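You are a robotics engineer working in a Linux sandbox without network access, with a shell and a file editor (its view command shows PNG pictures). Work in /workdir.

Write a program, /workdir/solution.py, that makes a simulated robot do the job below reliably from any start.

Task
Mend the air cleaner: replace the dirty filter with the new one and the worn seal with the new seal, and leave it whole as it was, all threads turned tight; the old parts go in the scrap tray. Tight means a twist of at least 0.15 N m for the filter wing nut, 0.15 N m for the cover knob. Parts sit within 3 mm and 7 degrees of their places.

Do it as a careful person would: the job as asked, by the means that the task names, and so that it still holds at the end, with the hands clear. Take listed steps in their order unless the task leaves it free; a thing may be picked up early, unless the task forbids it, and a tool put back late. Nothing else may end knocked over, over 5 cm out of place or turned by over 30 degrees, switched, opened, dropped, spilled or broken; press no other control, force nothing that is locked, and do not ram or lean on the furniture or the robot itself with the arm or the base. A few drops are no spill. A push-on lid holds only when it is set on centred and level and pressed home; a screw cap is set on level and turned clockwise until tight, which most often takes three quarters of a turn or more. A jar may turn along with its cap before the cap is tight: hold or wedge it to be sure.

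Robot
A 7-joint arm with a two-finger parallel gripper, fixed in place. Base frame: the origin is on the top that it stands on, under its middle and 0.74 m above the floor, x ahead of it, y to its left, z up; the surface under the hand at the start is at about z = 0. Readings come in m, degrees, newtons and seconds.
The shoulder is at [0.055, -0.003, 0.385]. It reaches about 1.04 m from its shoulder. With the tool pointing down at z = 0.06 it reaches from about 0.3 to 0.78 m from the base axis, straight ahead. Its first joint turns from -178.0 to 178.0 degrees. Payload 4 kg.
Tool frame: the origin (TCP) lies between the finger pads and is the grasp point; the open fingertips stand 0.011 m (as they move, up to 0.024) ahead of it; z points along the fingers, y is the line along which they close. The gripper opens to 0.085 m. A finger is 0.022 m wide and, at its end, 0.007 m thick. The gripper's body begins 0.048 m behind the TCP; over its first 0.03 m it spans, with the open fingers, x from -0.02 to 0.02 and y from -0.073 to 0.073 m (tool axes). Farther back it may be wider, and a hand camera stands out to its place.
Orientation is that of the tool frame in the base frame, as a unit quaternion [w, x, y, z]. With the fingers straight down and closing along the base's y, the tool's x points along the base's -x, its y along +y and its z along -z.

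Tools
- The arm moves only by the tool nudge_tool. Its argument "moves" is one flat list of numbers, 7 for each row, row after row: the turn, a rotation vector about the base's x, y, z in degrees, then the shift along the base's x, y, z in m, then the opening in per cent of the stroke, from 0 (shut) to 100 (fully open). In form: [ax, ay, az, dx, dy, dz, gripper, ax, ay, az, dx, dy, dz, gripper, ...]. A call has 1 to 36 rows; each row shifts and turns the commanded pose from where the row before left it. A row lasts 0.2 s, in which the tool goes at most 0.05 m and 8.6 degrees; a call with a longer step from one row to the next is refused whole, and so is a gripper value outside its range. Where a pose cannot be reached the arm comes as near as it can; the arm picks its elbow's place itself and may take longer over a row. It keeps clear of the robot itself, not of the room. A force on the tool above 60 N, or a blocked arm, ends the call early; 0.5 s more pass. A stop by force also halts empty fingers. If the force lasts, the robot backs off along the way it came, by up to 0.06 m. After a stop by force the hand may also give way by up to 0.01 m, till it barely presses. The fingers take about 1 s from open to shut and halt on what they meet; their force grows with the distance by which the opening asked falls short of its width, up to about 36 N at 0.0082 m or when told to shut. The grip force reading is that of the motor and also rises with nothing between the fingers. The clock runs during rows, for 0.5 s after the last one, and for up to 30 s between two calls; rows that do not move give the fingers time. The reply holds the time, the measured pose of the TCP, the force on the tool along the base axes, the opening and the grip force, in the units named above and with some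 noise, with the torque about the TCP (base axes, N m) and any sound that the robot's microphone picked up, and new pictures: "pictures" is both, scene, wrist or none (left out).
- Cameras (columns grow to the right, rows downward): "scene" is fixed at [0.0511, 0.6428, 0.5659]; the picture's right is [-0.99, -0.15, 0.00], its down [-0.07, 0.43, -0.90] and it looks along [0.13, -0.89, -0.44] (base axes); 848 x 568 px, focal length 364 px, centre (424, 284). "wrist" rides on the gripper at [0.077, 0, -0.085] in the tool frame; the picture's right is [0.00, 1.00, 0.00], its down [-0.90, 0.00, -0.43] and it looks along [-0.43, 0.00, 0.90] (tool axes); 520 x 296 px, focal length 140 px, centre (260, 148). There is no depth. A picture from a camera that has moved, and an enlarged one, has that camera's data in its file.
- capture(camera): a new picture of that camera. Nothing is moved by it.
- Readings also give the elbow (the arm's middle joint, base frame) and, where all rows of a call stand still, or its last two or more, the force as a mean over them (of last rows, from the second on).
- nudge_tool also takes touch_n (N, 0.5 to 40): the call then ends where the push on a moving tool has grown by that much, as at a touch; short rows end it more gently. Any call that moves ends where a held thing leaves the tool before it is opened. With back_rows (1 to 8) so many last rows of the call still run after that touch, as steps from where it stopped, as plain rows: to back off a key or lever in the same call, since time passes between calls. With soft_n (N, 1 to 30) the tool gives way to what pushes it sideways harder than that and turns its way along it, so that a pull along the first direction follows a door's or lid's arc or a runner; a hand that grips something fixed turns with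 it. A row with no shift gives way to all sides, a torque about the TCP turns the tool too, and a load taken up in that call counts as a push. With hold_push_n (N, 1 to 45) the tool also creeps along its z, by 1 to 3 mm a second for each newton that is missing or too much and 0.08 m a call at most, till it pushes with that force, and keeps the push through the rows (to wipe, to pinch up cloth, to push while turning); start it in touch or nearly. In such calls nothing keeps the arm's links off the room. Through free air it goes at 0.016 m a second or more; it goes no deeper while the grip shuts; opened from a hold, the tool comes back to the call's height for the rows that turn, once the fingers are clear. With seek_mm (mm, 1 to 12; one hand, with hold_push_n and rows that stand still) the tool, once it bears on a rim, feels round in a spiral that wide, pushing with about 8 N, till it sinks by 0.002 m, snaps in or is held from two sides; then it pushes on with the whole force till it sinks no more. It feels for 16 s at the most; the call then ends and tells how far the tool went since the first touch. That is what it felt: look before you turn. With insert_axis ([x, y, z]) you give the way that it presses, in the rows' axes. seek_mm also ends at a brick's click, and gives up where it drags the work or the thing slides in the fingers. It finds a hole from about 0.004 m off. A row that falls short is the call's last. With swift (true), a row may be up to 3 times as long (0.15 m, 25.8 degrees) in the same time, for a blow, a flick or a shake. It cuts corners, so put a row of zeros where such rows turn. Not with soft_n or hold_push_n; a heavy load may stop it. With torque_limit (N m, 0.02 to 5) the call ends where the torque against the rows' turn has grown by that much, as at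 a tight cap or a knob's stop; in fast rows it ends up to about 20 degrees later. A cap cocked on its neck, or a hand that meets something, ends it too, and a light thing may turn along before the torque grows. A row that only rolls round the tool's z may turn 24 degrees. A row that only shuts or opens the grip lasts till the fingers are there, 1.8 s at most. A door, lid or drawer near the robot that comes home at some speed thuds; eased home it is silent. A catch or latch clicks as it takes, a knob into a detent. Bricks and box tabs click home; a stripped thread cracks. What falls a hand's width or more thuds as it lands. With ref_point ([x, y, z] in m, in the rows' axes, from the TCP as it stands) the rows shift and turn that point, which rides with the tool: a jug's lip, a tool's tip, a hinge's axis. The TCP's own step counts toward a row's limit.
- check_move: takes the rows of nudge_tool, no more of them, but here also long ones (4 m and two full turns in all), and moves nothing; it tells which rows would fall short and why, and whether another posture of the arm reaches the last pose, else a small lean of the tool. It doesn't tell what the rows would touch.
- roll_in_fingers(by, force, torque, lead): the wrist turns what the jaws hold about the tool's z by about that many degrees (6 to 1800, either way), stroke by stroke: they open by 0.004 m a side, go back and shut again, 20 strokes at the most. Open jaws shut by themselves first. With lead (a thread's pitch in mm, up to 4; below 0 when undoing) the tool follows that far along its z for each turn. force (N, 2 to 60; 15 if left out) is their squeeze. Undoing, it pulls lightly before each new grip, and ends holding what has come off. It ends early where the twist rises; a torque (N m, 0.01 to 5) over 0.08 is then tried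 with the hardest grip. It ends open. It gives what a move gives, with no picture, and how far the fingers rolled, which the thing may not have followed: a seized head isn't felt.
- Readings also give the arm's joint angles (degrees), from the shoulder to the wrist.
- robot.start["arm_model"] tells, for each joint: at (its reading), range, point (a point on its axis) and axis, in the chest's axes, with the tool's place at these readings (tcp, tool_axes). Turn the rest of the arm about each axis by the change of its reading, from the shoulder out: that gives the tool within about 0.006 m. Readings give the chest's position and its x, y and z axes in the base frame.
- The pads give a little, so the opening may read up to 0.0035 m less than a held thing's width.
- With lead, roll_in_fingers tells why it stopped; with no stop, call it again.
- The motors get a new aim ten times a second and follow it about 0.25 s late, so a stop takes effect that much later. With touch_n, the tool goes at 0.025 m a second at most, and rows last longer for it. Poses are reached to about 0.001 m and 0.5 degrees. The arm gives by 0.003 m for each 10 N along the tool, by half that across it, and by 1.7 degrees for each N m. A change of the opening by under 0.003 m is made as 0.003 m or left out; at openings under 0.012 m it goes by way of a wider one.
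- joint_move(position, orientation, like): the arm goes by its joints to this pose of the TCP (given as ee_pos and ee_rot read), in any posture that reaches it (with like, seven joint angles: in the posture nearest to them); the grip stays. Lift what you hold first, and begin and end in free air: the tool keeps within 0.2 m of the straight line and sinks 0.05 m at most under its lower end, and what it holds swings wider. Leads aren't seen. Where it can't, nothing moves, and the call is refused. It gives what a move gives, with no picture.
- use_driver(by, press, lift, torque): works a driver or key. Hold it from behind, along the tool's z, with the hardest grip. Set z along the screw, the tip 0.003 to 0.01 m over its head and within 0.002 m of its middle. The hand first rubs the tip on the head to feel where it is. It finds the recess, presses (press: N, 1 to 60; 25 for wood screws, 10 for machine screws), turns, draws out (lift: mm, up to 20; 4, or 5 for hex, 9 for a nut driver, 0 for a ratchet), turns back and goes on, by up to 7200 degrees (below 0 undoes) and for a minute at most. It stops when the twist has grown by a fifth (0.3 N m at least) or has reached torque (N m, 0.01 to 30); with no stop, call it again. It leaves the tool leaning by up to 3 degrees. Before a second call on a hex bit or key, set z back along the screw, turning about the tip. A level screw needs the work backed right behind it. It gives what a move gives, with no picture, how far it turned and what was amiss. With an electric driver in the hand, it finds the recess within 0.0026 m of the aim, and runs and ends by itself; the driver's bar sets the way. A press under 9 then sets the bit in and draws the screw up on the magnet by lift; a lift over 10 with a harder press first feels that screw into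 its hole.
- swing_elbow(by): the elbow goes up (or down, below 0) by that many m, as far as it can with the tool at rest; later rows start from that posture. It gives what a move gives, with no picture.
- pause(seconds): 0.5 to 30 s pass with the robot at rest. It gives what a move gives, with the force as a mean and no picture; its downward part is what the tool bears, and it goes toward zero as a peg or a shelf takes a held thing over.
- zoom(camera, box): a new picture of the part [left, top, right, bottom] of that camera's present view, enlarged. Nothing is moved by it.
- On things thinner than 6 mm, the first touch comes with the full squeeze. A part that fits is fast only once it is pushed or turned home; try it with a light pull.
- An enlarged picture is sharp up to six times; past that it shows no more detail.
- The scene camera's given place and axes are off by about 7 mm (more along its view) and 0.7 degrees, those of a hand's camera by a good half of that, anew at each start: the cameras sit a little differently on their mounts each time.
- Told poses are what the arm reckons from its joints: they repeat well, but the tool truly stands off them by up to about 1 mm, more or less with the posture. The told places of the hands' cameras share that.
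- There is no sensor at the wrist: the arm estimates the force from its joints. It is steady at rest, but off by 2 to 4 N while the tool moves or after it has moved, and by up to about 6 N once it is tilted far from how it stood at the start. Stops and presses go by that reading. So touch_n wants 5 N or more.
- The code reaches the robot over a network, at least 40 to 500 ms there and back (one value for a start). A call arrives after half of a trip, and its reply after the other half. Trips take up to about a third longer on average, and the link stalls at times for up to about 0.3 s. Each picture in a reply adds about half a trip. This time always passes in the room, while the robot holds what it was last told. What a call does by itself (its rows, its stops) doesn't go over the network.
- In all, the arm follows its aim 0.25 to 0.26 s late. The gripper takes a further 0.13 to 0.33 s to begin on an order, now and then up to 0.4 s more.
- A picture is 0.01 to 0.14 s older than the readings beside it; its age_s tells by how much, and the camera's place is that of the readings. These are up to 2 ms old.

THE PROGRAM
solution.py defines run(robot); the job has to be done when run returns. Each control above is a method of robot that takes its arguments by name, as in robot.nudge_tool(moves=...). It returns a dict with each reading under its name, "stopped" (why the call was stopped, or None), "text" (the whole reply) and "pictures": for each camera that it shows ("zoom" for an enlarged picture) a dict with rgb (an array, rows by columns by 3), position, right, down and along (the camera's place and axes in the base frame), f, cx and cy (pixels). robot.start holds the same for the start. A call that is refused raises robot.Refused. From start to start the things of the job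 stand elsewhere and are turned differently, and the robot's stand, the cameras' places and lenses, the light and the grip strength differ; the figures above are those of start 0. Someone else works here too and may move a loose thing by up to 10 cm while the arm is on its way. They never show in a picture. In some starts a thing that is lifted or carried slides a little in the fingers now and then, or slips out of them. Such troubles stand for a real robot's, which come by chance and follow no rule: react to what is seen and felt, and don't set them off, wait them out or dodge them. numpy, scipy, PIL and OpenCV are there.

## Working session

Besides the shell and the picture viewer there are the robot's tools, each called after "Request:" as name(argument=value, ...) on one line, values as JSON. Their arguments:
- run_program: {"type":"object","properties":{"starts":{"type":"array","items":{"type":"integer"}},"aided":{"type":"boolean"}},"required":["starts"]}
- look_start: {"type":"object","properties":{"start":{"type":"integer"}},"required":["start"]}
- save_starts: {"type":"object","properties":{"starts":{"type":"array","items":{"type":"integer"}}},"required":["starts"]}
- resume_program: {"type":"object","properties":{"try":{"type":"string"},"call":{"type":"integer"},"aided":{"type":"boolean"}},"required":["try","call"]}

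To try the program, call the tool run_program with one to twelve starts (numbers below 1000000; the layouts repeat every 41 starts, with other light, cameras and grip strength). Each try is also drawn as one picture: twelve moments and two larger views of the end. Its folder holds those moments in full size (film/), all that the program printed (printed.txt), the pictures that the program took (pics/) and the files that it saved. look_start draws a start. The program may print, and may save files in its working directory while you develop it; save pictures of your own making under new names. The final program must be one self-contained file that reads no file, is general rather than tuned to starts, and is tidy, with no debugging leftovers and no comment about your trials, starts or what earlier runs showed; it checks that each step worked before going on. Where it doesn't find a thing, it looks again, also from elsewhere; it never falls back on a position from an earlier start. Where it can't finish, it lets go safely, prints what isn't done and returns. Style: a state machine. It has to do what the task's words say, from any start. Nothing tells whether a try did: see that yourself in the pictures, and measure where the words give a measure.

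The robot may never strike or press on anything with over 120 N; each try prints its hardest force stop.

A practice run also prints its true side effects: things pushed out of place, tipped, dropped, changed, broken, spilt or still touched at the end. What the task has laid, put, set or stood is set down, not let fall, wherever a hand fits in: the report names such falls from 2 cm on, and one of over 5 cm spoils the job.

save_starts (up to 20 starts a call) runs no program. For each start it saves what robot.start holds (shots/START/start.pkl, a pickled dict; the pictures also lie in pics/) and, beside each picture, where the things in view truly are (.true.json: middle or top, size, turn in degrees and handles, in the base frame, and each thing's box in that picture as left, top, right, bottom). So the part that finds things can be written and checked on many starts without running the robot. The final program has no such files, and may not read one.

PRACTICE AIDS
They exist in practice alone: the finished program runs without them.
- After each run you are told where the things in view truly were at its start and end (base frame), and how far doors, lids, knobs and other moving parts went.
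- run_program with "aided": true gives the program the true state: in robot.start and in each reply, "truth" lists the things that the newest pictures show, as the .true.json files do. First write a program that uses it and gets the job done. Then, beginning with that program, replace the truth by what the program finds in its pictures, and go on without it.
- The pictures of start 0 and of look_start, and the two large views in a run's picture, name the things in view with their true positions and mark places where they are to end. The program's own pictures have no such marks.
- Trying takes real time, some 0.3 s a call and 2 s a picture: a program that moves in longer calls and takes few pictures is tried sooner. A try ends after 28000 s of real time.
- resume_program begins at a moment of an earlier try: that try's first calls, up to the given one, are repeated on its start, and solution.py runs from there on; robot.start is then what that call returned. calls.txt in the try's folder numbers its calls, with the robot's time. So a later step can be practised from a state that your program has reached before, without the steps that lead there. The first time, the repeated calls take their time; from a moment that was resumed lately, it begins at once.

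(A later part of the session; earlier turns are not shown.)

View /workdir/view/sc0.jpg

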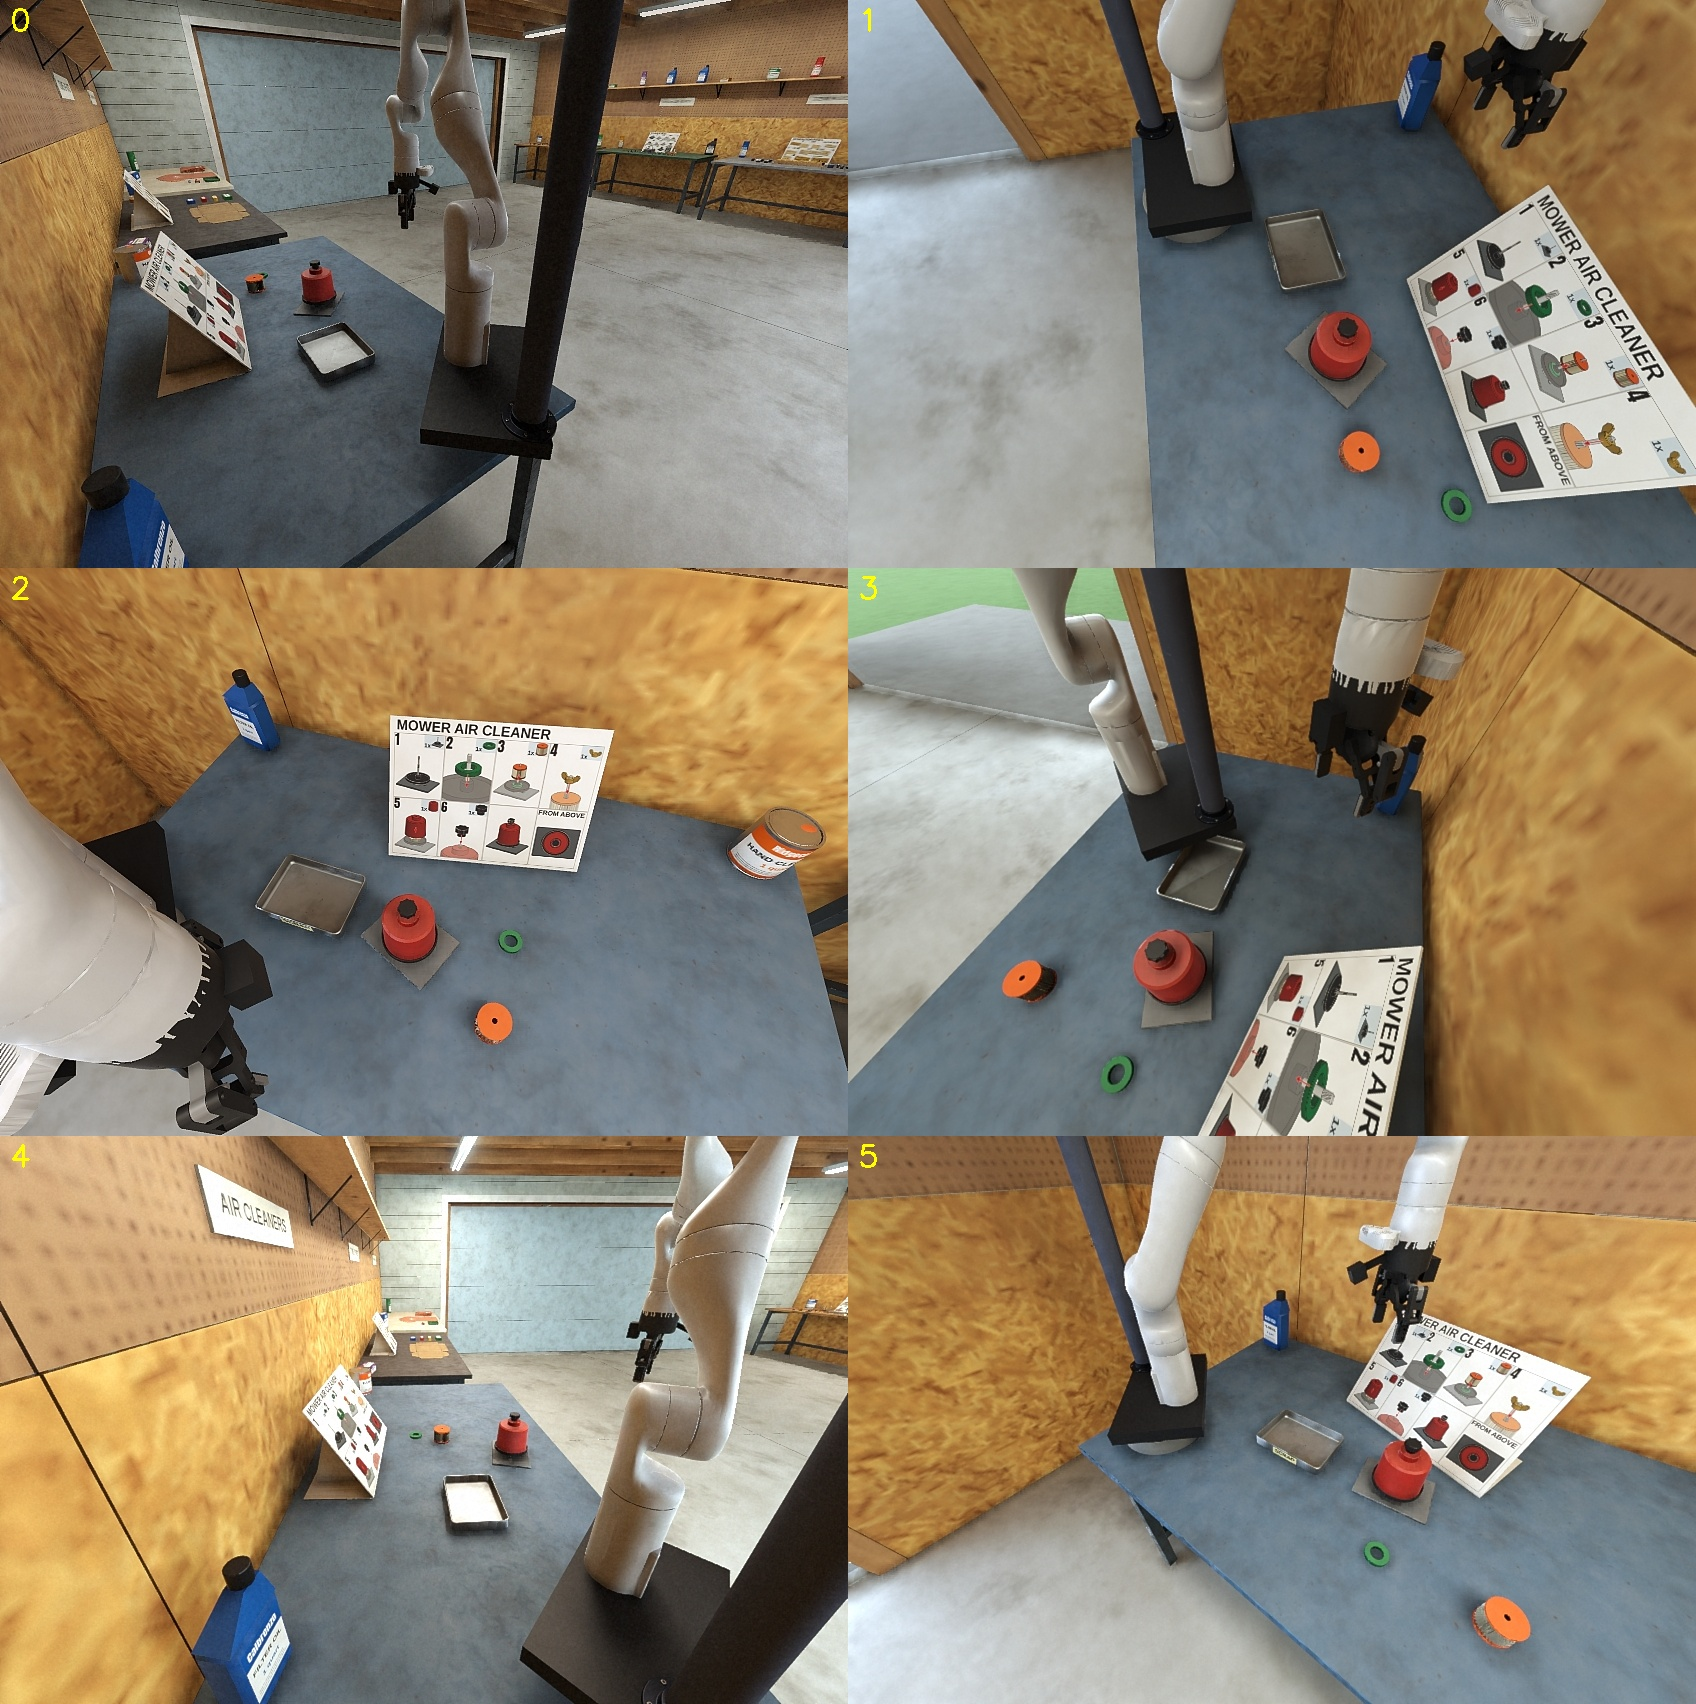

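View /workdir/view/sc6.jpg

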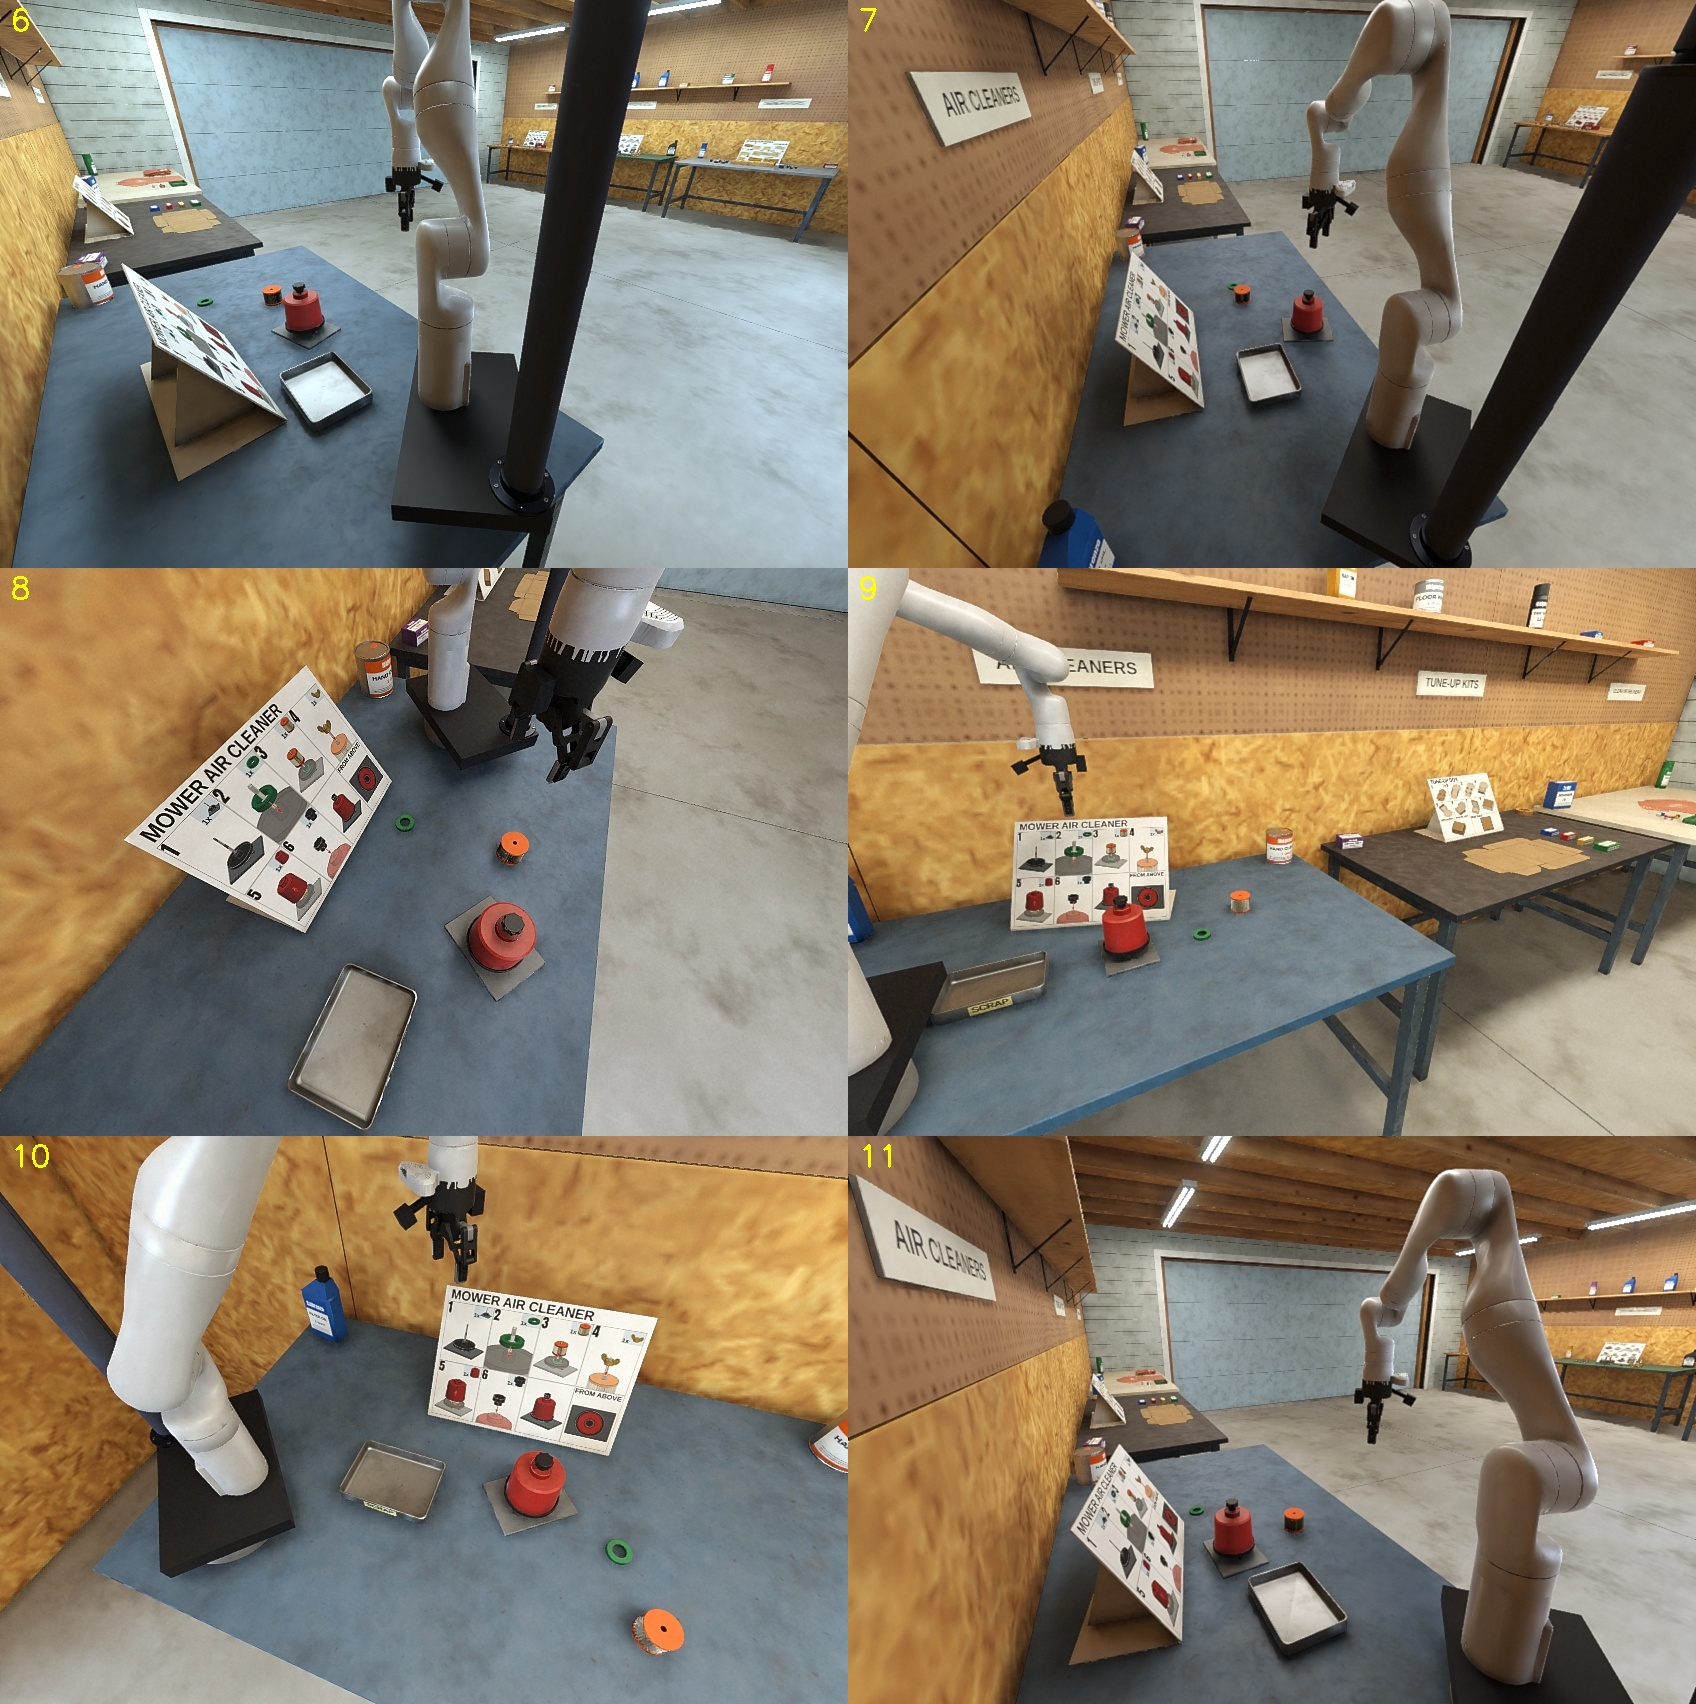

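```bash
cd /workdir; python3 -c "
import pickle,json,numpy as np
print('start  ee  base(r,az,yaw) seal(r) filt(r) tray  leaflet')
for i in range(40):
    s=pickle.load(open(f'shots/{i}/start.pkl','rb'))
    T={}
    for c in ['scene','wrist']:
        for t in json.load(open(f'shots/{i}/pics/000_{c}.true.json'))['things']:
            if 'centre' in t: T[t['name']]=t
    def f(n):
        if n not in T: return '       -              '
        c=T[n]['centre']; return '(%5.2f %5.2f r%.2f %4d)'%(c[0],c[1],np.hypot(c[0]-.06,c[1]),T[n]['yaw'])
    print('%2d'%i,f('air cleaner base'),f('new seal'),f('new filter'),f('scrap tray'),f('air cleaner leaflet'),[ (k,T[k]['centre'][:2]) for k in T if k not in ('air cleaner base','new seal','new filter','scrap tray','air cleaner leaflet','air cleaner cover','cover knob')], {tuple(T[k]['size']) for k in T if k in ('air cleaner base','new seal','new filter','air cleaner cover','cover knob')}-{(0.16, 0.12, 0.137),(0.046, 0.046, 0.01),(0.058, 0.058, 0.048),(0.099, 0.099, 0.098),(0.03, 0.03, 0.023)})
"
```

```text
start  ee  base(r,az,yaw) seal(r) filt(r) tray  leaflet
 0 ( 0.55 -0.34 r0.59  -85) ( 0.86 -0.51 r0.95 -123) ( 0.82 -0.40 r0.86 -158) ( 0.40 -0.09 r0.35  -45)        -               [] set()
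 1 ( 0.22 -0.43 r0.46  -58) ( 0.34 -0.71 r0.77  -31) ( 0.21 -0.61 r0.62  -58) ( 0.22 -0.19 r0.25  -90) ( 0.50 -0.52 r0.68  -94) [] set()
 2 ( 0.50 -0.23 r0.50  -67) ( 0.68 -0.32 r0.69 -108) ( 0.56 -0.43 r0.66  -93)        -                      -               [] set()
 3 ( 0.13  0.45 r0.46   68) ( 0.26  0.55 r0.58  151) ( 0.37  0.34 r0.46  -76) ( 0.01  0.26 r0.26   45) ( 0.06  0.71 r0.71   35) [('oil bottle', [-0.534, 0.272])] set()
 4 ( 0.44 -0.38 r0.54  -59) ( 0.77 -0.27 r0.76  -94) ( 0.68 -0.31 r0.69  -34)        -                      -               [] set()
 5 ( 0.54 -0.29 r0.56  -39) ( 0.44 -0.43 r0.58 -160) ( 0.58 -0.56 r0.77  162) ( 0.36 -0.12 r0.32  -45) ( 0.72 -0.11 r0.67  -65) [] set()
 6 ( 0.46 -0.32 r0.52  -28) ( 0.86 -0.45 r0.92 -123) ( 0.64 -0.48 r0.75 -158)        -                      -               [] set()
 7 ( 0.38 -0.33 r0.46   30) ( 0.74 -0.43 r0.81 -164) ( 0.66 -0.38 r0.71 -146) ( 0.40 -0.09 r0.35  -45)        -               [] set()
 8 ( 0.24  0.59 r0.62  -81) ( 0.29  0.26 r0.35 -171) ( 0.10  0.43 r0.43 -140)        -               ( 0.48  0.21 r0.47 -134) [] set()
 9 ( 0.46  0.24 r0.46  -87) ( 0.64  0.22 r0.62   54) ( 0.79  0.31 r0.80 -162) ( 0.19  0.22 r0.26    0) ( 0.42  0.51 r0.62  -19) [] set()
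10 ( 0.56 -0.24 r0.56   -8) ( 0.65 -0.40 r0.71  178) ( 0.60 -0.53 r0.76   92) ( 0.33 -0.09 r0.28  -45) ( 0.69 -0.01 r0.63  -42) [] set()
11 ( 0.59 -0.21 r0.57  -41) ( 0.80 -0.35 r0.82  -29) ( 0.48 -0.37 r0.56   40)        -                      -               [] set()
12 ( 0.52 -0.16 r0.48  -13) ( 0.81 -0.32 r0.81  143) ( 0.68 -0.29 r0.68 -162)        -                      -               [] set()
13 ( 0.48 -0.26 r0.50  -44) ( 0.76 -0.56 r0.89 -173) ( 0.66 -0.32 r0.68   69) ( 0.36 -0.05 r0.31  -45)        -               [] set()
14 ( 0.21  0.57 r0.59  -73) ( 0.18  0.26 r0.29  163) ( 0.32  0.39 r0.47 -129)        -               ( 0.57  0.59 r0.78  -95) [] set()
15 ( 0.46  0.20 r0.45   -7) ( 0.74  0.04 r0.68    6) ( 0.70  0.17 r0.67 -125) ( 0.19  0.22 r0.26    0) ( 0.38  0.49 r0.58  -18) [] set()
16 ( 0.46  0.26 r0.48   82) ( 0.61  0.12 r0.56  134) ( 0.64  0.32 r0.66   -2) ( 0.19  0.22 r0.26    0) ( 0.50  0.51 r0.68    1) [('oil bottle', [-0.185, 0.62])] set()
17 ( 0.17 -0.41 r0.42 -100) ( 0.03 -0.49 r0.49 -121) ( 0.21 -0.71 r0.73  -43)        -               ( 0.44 -0.48 r0.62  -86) [] set()
18 ( 0.57 -0.26 r0.57  -95) ( 0.71 -0.59 r0.88  127) ( 0.83 -0.41 r0.87   40) ( 0.40 -0.09 r0.35  -45) ( 0.71  0.02 r0.65  -61) [] set()
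19 ( 0.46 -0.32 r0.52  -93) ( 0.45 -0.54 r0.66   76) ( 0.62 -0.42 r0.70 -177) ( 0.29 -0.12 r0.26  -45) ( 0.64 -0.07 r0.59  -59) [] set()
20 ( 0.40 -0.29 r0.45  -92) ( 0.77 -0.41 r0.82  120) ( 0.87 -0.32 r0.87 -113)        -                      -               [] set()
21 ( 0.51 -0.21 r0.49   14) ( 0.85 -0.31 r0.85  166) ( 0.61 -0.32 r0.64   71) ( 0.36 -0.05 r0.30  -45) ( 0.67  0.01 r0.61  -54) [] set()
22 ( 0.59 -0.19 r0.56  -40) ( 0.75 -0.43 r0.81   10) ( 0.43 -0.28 r0.46   99) ( 0.36 -0.05 r0.31  -45) ( 0.70  0.01 r0.64  -52) [] set()
23 ( 0.19 -0.47 r0.49 -104) ( 0.18 -0.68 r0.69   39) ( 0.00 -0.68 r0.68  126) ( 0.22 -0.19 r0.25  -90) ( 0.46 -0.58 r0.71  -91) [] set()
24 ( 0.47  0.41 r0.58   10) ( 0.48  0.71 r0.82 -163) ( 0.65  0.59 r0.83  145)        -                      -               [] set()
25 ( 0.16  0.55 r0.56  -87) ( 0.19  0.19 r0.23   -7) ( 0.30  0.43 r0.49 -178)        -                      -               [] set()
26 ( 0.53 -0.12 r0.49  152) ( 0.22 -0.39 r0.42 -141) ( 0.43 -0.28 r0.47  -54)        -                      -               [] set()
27 ( 0.53 -0.28 r0.55  -68) ( 0.63 -0.56 r0.80  131) ( 0.63 -0.45 r0.73   38) ( 0.40 -0.09 r0.35  -45)        -               [] set()
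28 ( 0.40  0.07 r0.35   14) ( 0.47  0.31 r0.51 -147) ( 0.71  0.34 r0.73  -44)        -                      -               [] set()
29 ( 0.66  0.05 r0.60  158) ( 0.52 -0.12 r0.47 -124) ( 0.40 -0.19 r0.39   46)        -                      -               [] set()
30 ( 0.32  0.19 r0.32 -105) ( 0.31 -0.07 r0.26  -76) ( 0.24 -0.25 r0.31   50) ( 0.59  0.28 r0.59 -135)        -               [] set()
31 ( 0.11  0.60 r0.60 -178) ( 0.17  0.25 r0.27   44) ( 0.30  0.37 r0.44 -130)        -                      -               [] set()
32 ( 0.44 -0.36 r0.53  -49) ( 0.55 -0.46 r0.67 -133) ( 0.65 -0.34 r0.68  -93) ( 0.36 -0.05 r0.31  -45) ( 0.61 -0.01 r0.55  -40) [] set()
33 ( 0.53 -0.24 r0.53  -58) ( 0.65 -0.41 r0.72   38) ( 0.48 -0.45 r0.62 -156) ( 0.29 -0.05 r0.24  -45)        -               [] set()
34 ( 0.47 -0.27 r0.49   15) ( 0.70 -0.31 r0.71  -33) ( 0.56 -0.45 r0.67  128) ( 0.33 -0.01 r0.27  -45) ( 0.75 -0.10 r0.69  -44) [] set()
35 ( 0.47 -0.27 r0.49  -31) ( 0.59 -0.53 r0.75 -178) ( 0.60 -0.38 r0.67 -143) ( 0.33 -0.09 r0.28  -45) ( 0.75 -0.15 r0.71  -39) [] set()
36 ( 0.41 -0.01 r0.35  -93) ( 0.18  0.11 r0.16   82) ( 0.03 -0.26 r0.26  -75) ( 0.52  0.20 r0.50 -135)        -               [] set()
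37 ( 0.40 -0.27 r0.44    3) ( 0.67 -0.48 r0.77  -13) ( 0.71 -0.35 r0.74  -78)        -                      -               [] set()
38 ( 0.54 -0.40 r0.63  -53) ( 0.78 -0.29 r0.77  -73) ( 0.61 -0.29 r0.62 -139)        -                      -               [] set()
39 ( 0.51 -0.20 r0.49  -85) ( 0.65 -0.29 r0.65  168) ( 0.42 -0.42 r0.56  -81) ( 0.33 -0.01 r0.27  -45)        -               [] set()
```

View /workdir/view/sc12.jpg

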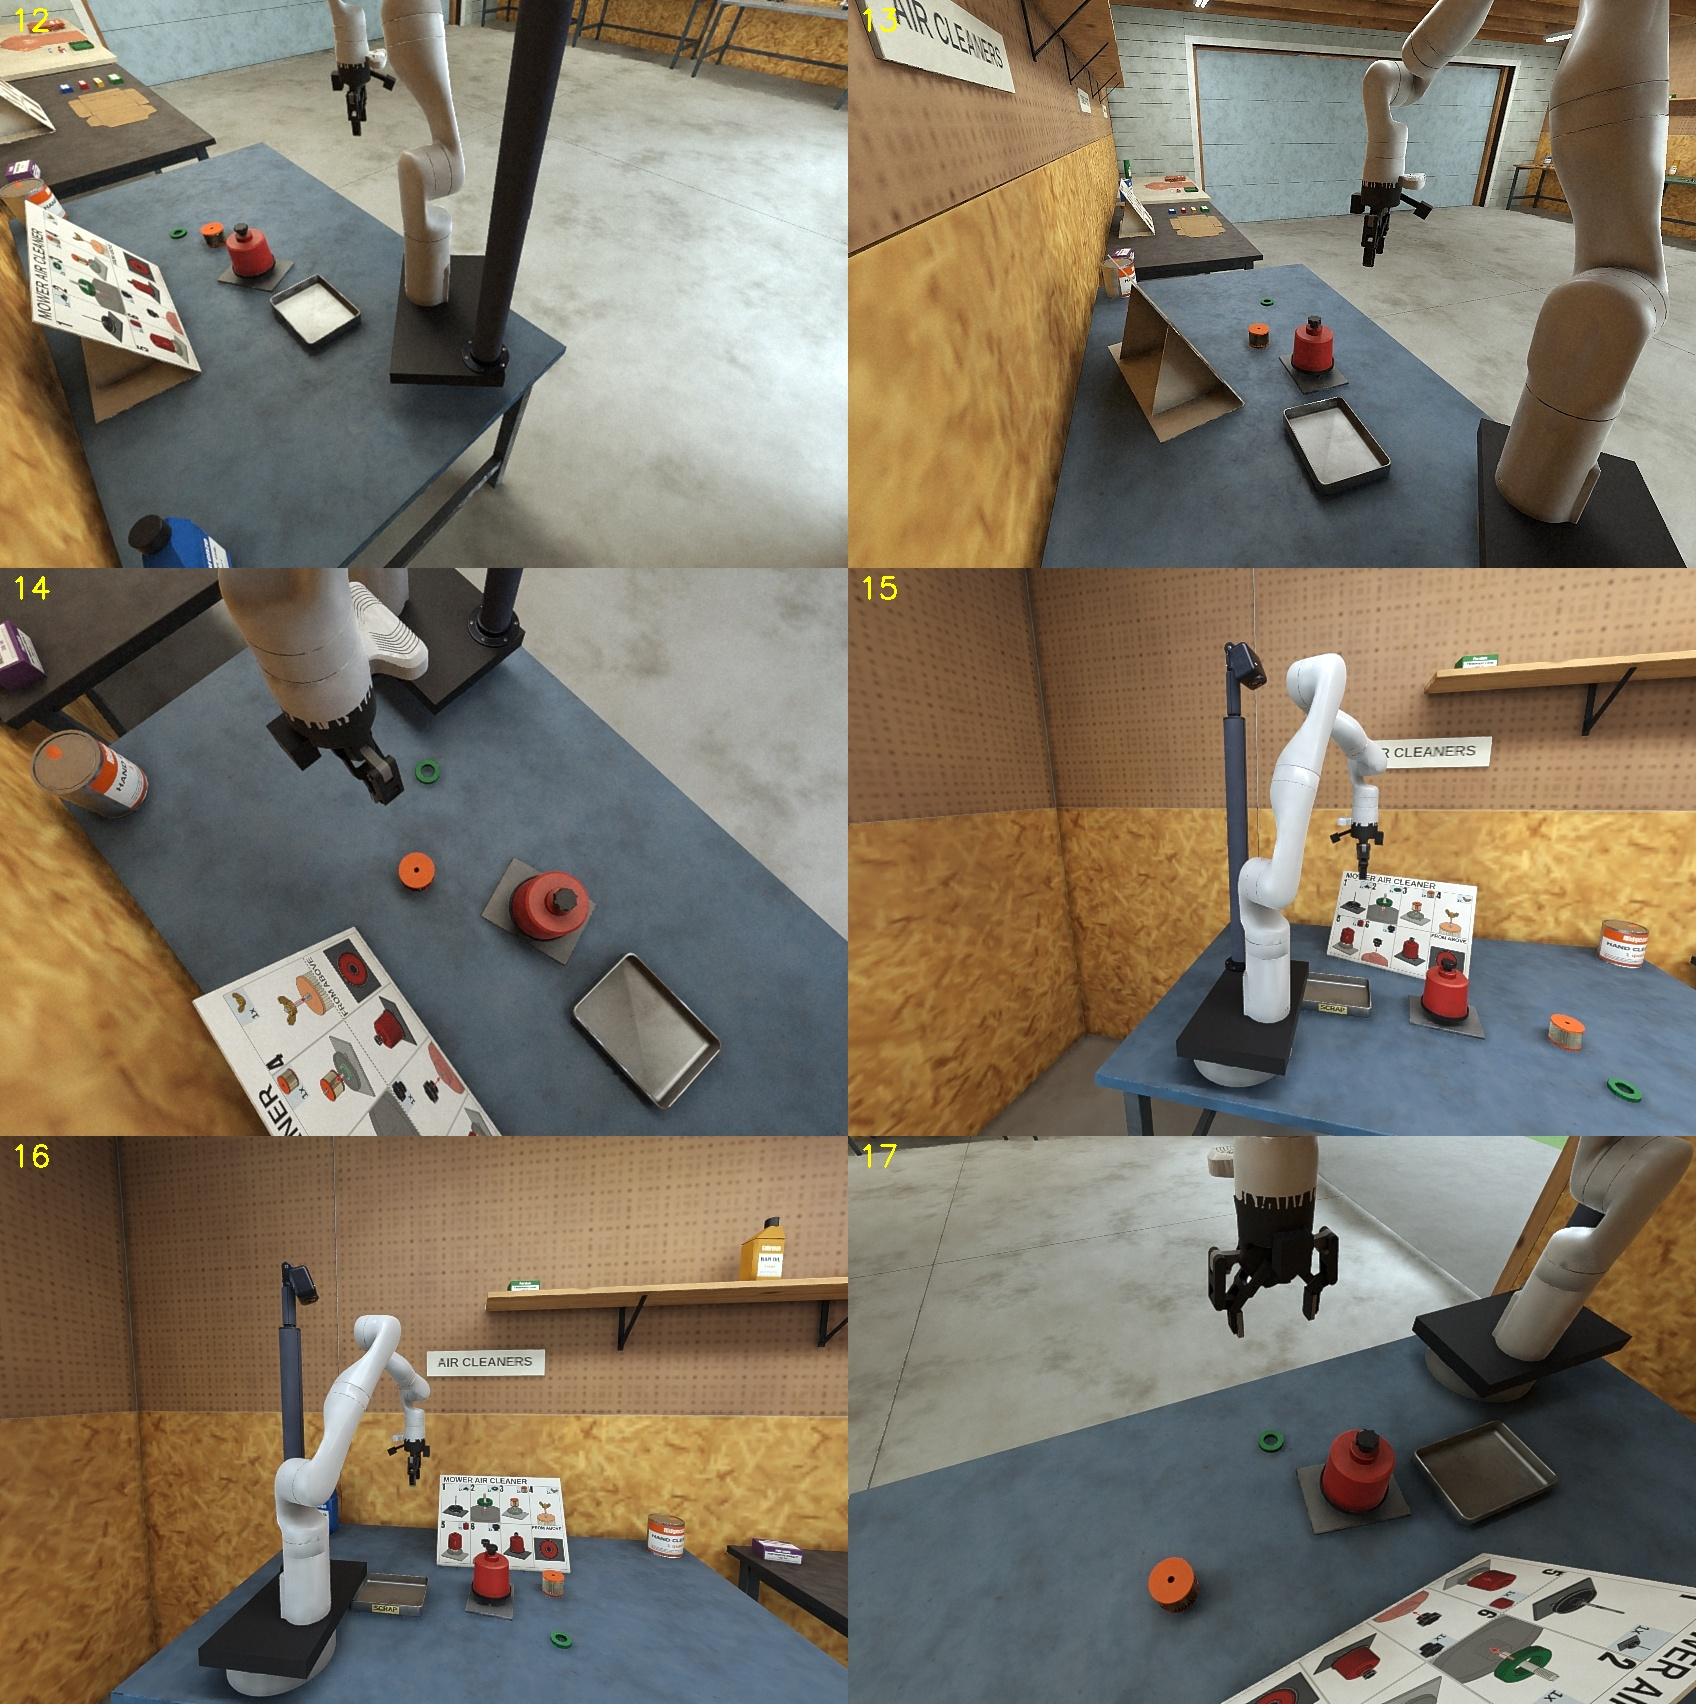

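```bash
cd /workdir; python3 -c "
import pickle,json,numpy as np,cv2
for g in (18,30):
    ims=[]
    for i in range(g,g+12):
        if i>=40: ims.append(np.zeros_like(ims[0])); continue
        s=pickle.load(open(f'shots/{i}/start.pkl','rb'))
        im=s['pictures']['scene']['rgb'][...,::-1].copy()
        im=cv2.resize(im,(600,402),interpolation=cv2.INTER_AREA)
        cv2.putText(im,str(i),(10,30),0,1,(0,255,255),2)
        ims.append(im)
    cv2.imwrite(f'view/sc{g}.jpg',np.vstack([np.hstack(ims[k:k+3]) for k in (0,3,6,9)]))
"
```

```text
(no output)
```

View /workdir/view/sc18.jpg

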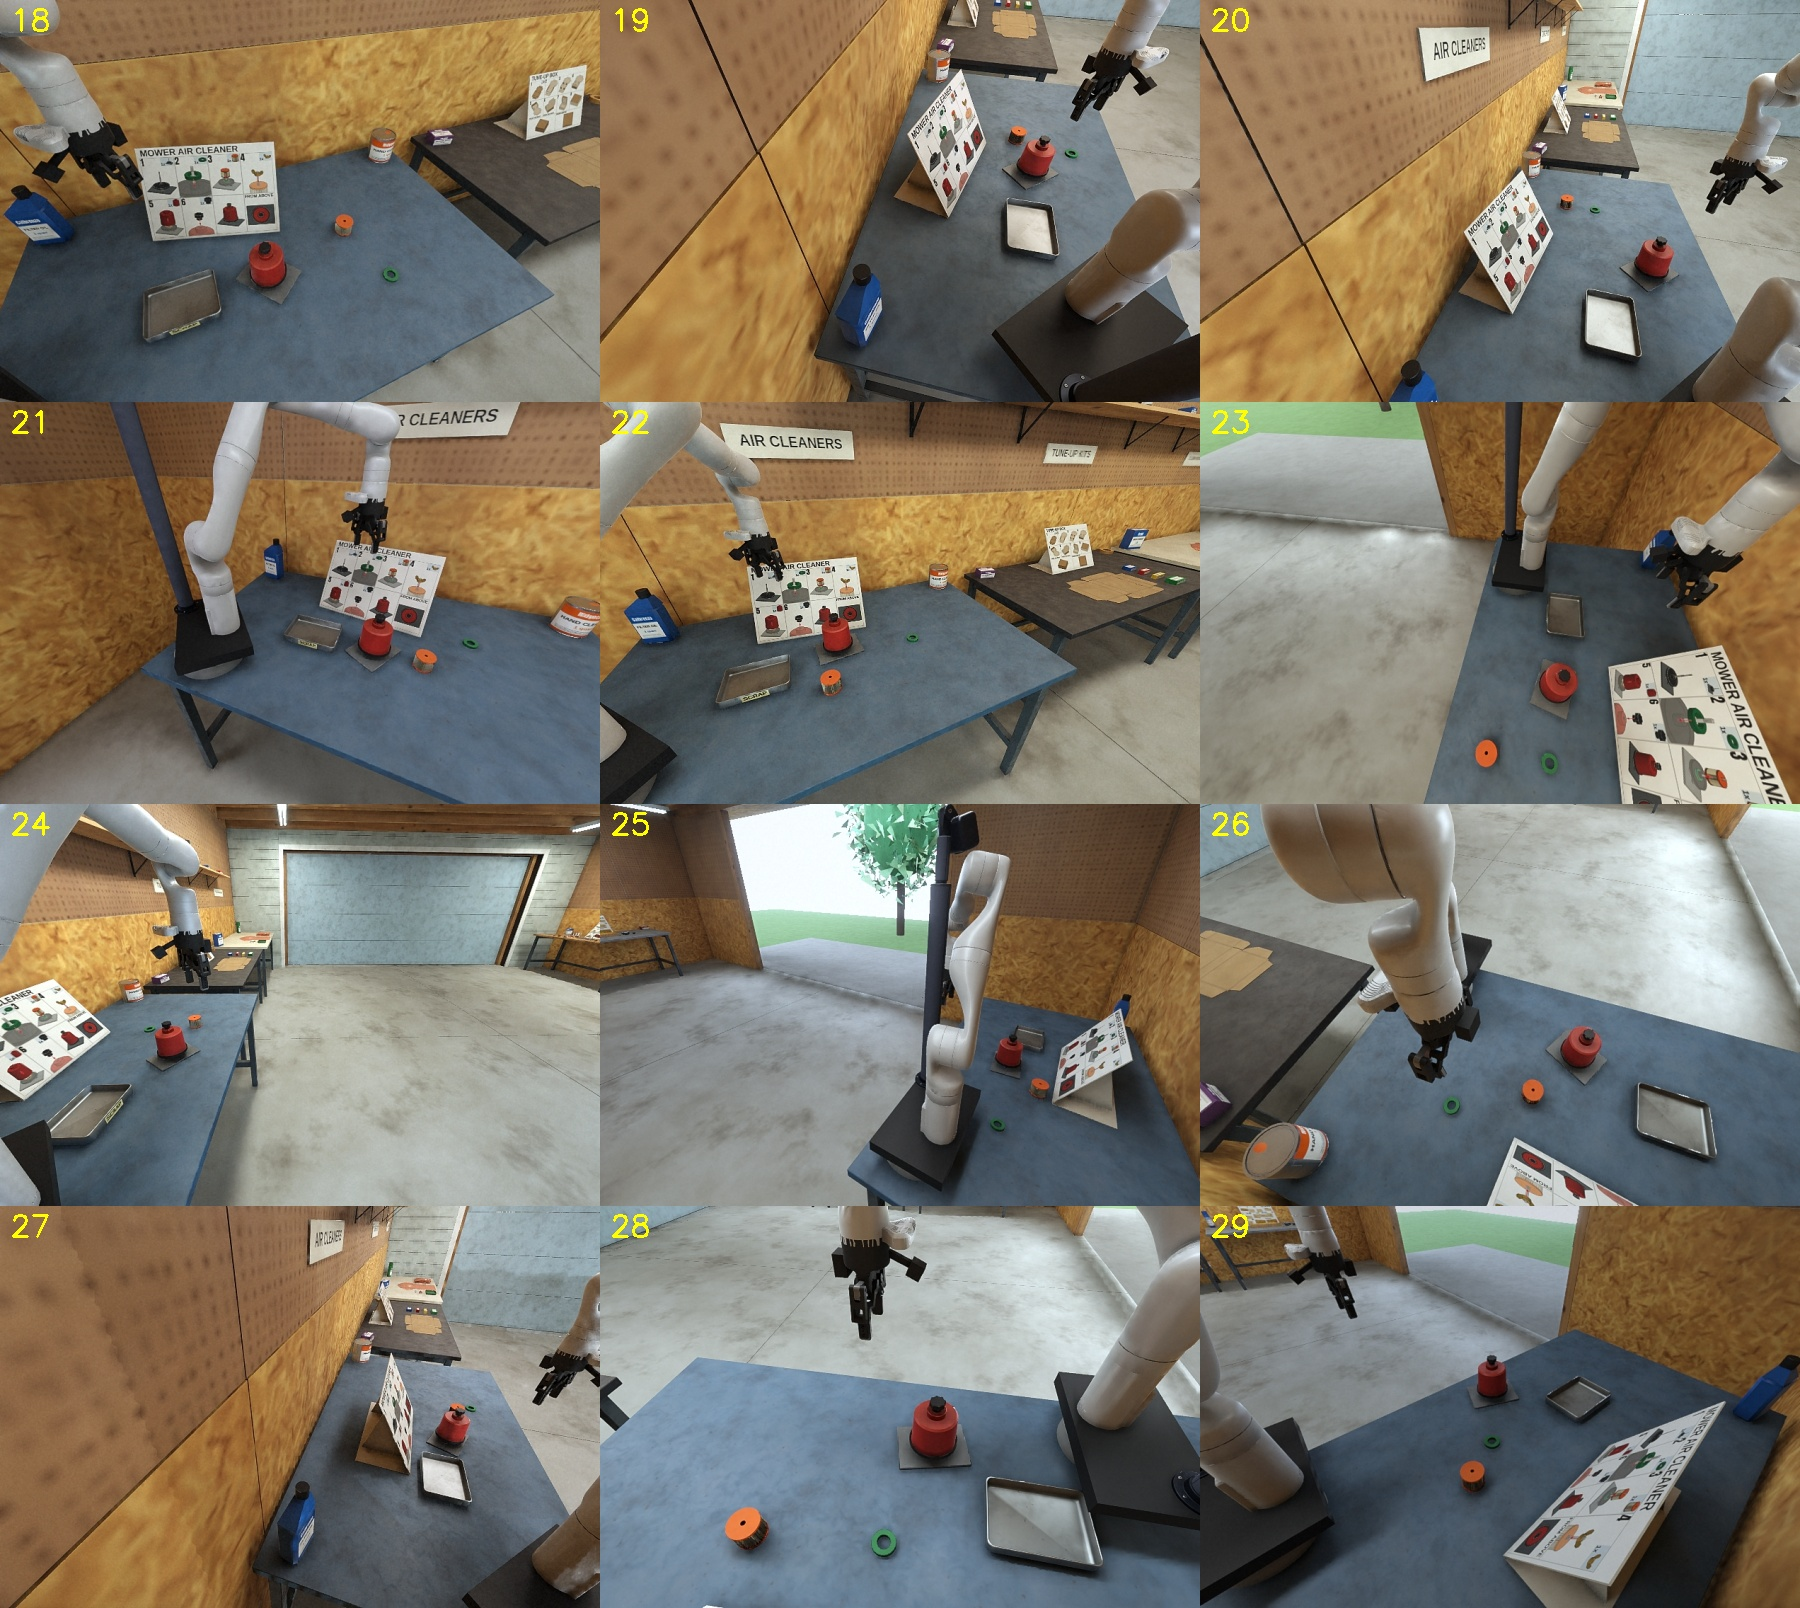

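View /workdir/view/sc30.jpg

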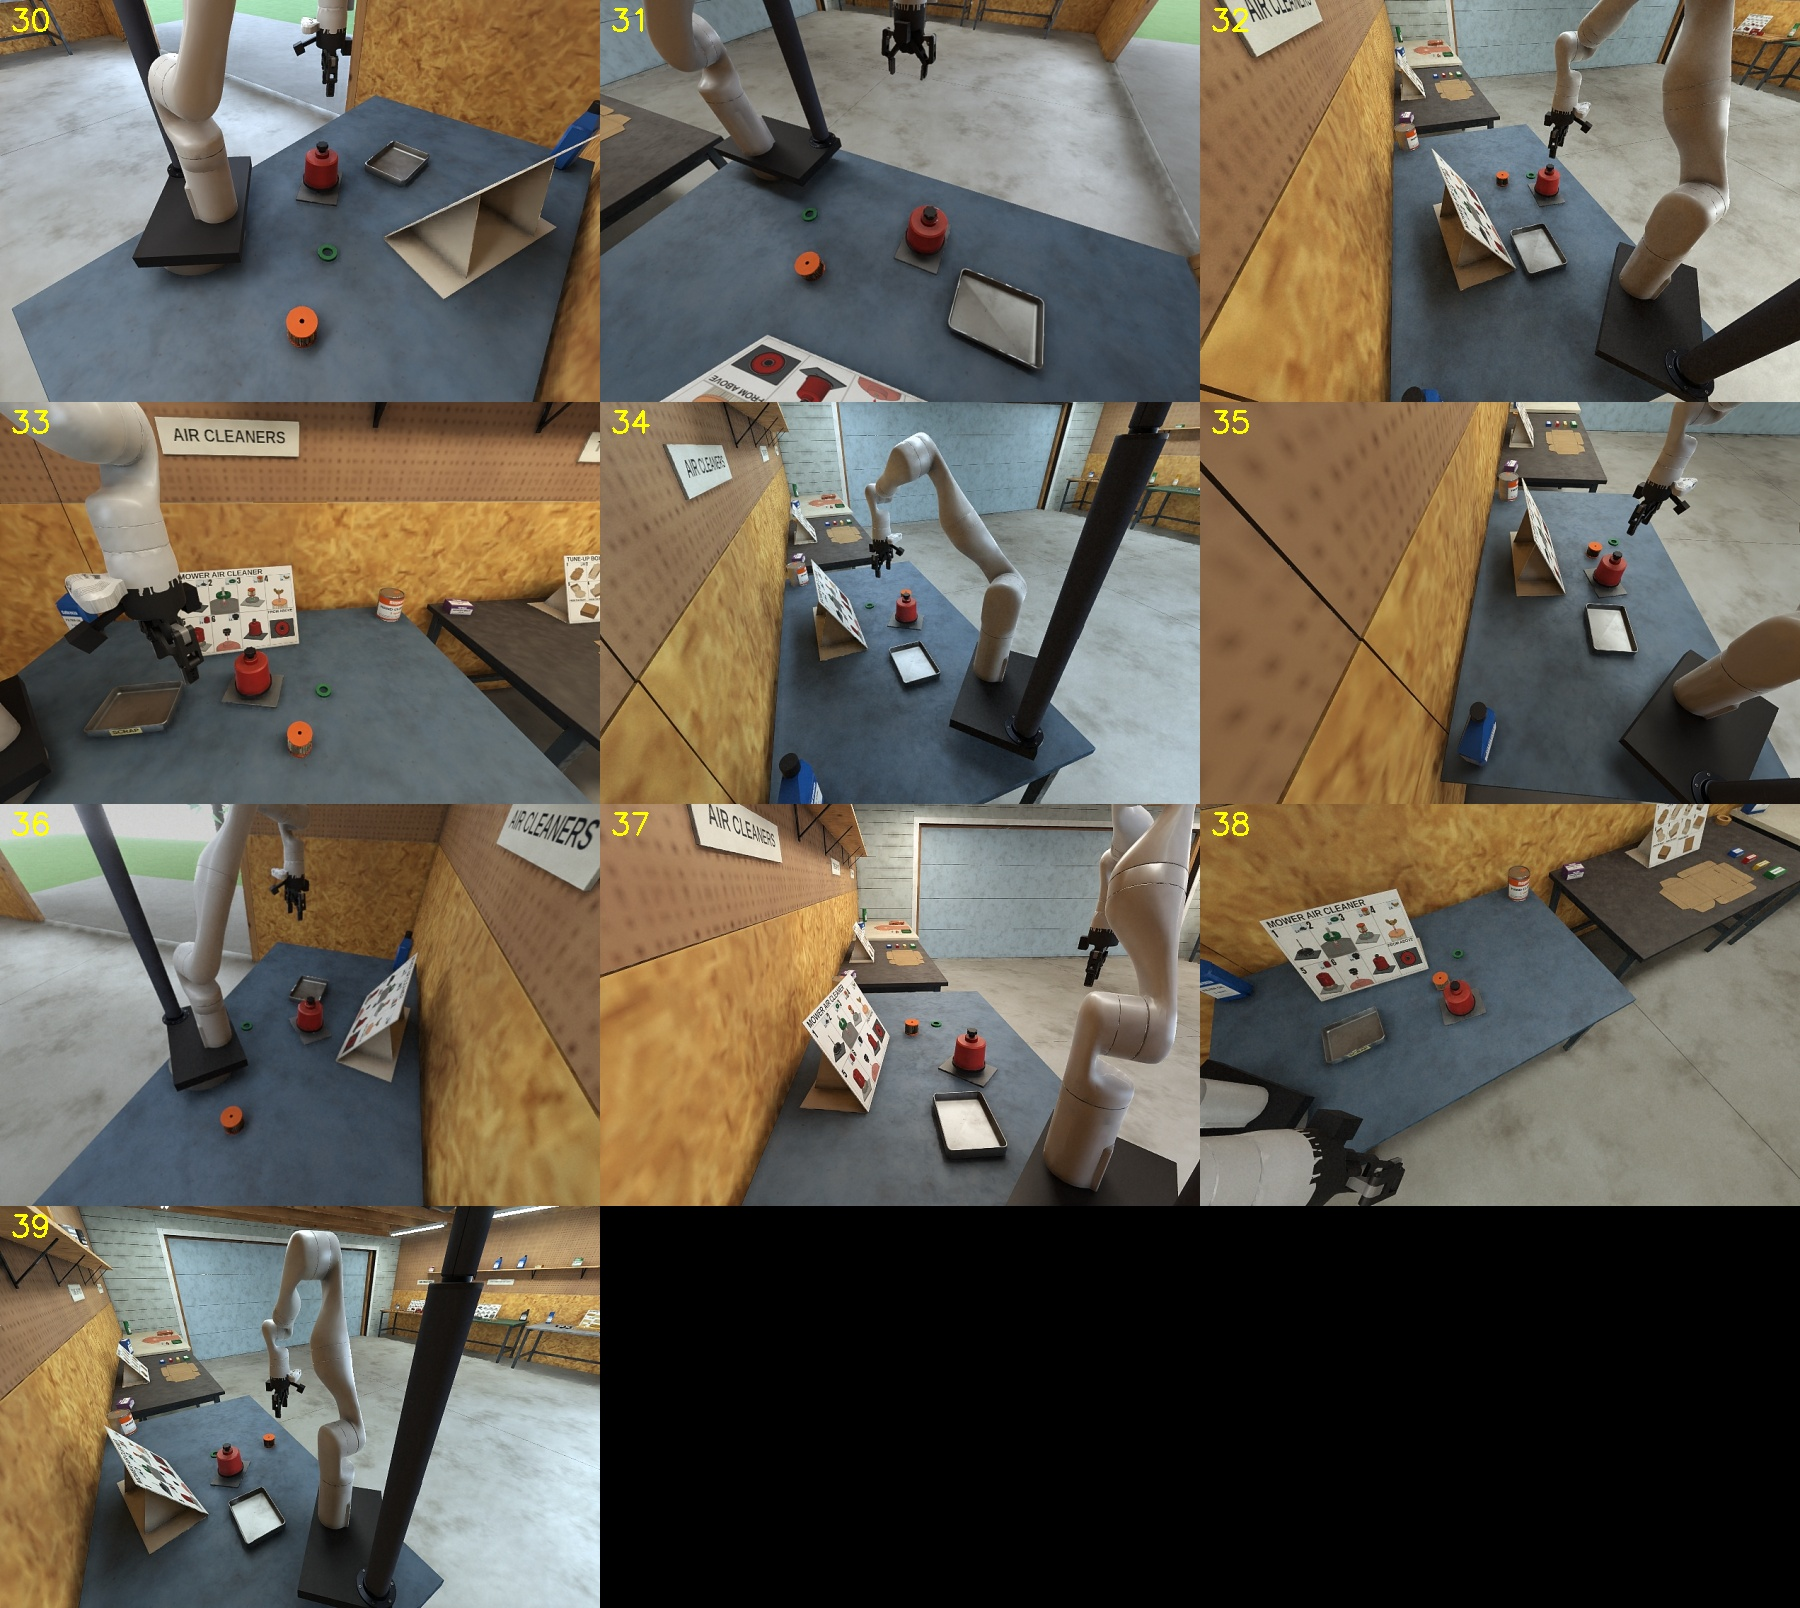

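Request:
save_starts(starts=[40,41,42,77])

```text
shots/40: start.pkl, pics/000_scene.true.json, pics/000_wrist.true.json
shots/41: start.pkl, pics/000_scene.true.json, pics/000_wrist.true.json
shots/42: start.pkl, pics/000_scene.true.json, pics/000_wrist.true.json
shots/77: start.pkl, pics/000_scene.true.json, pics/000_wrist.true.json
```

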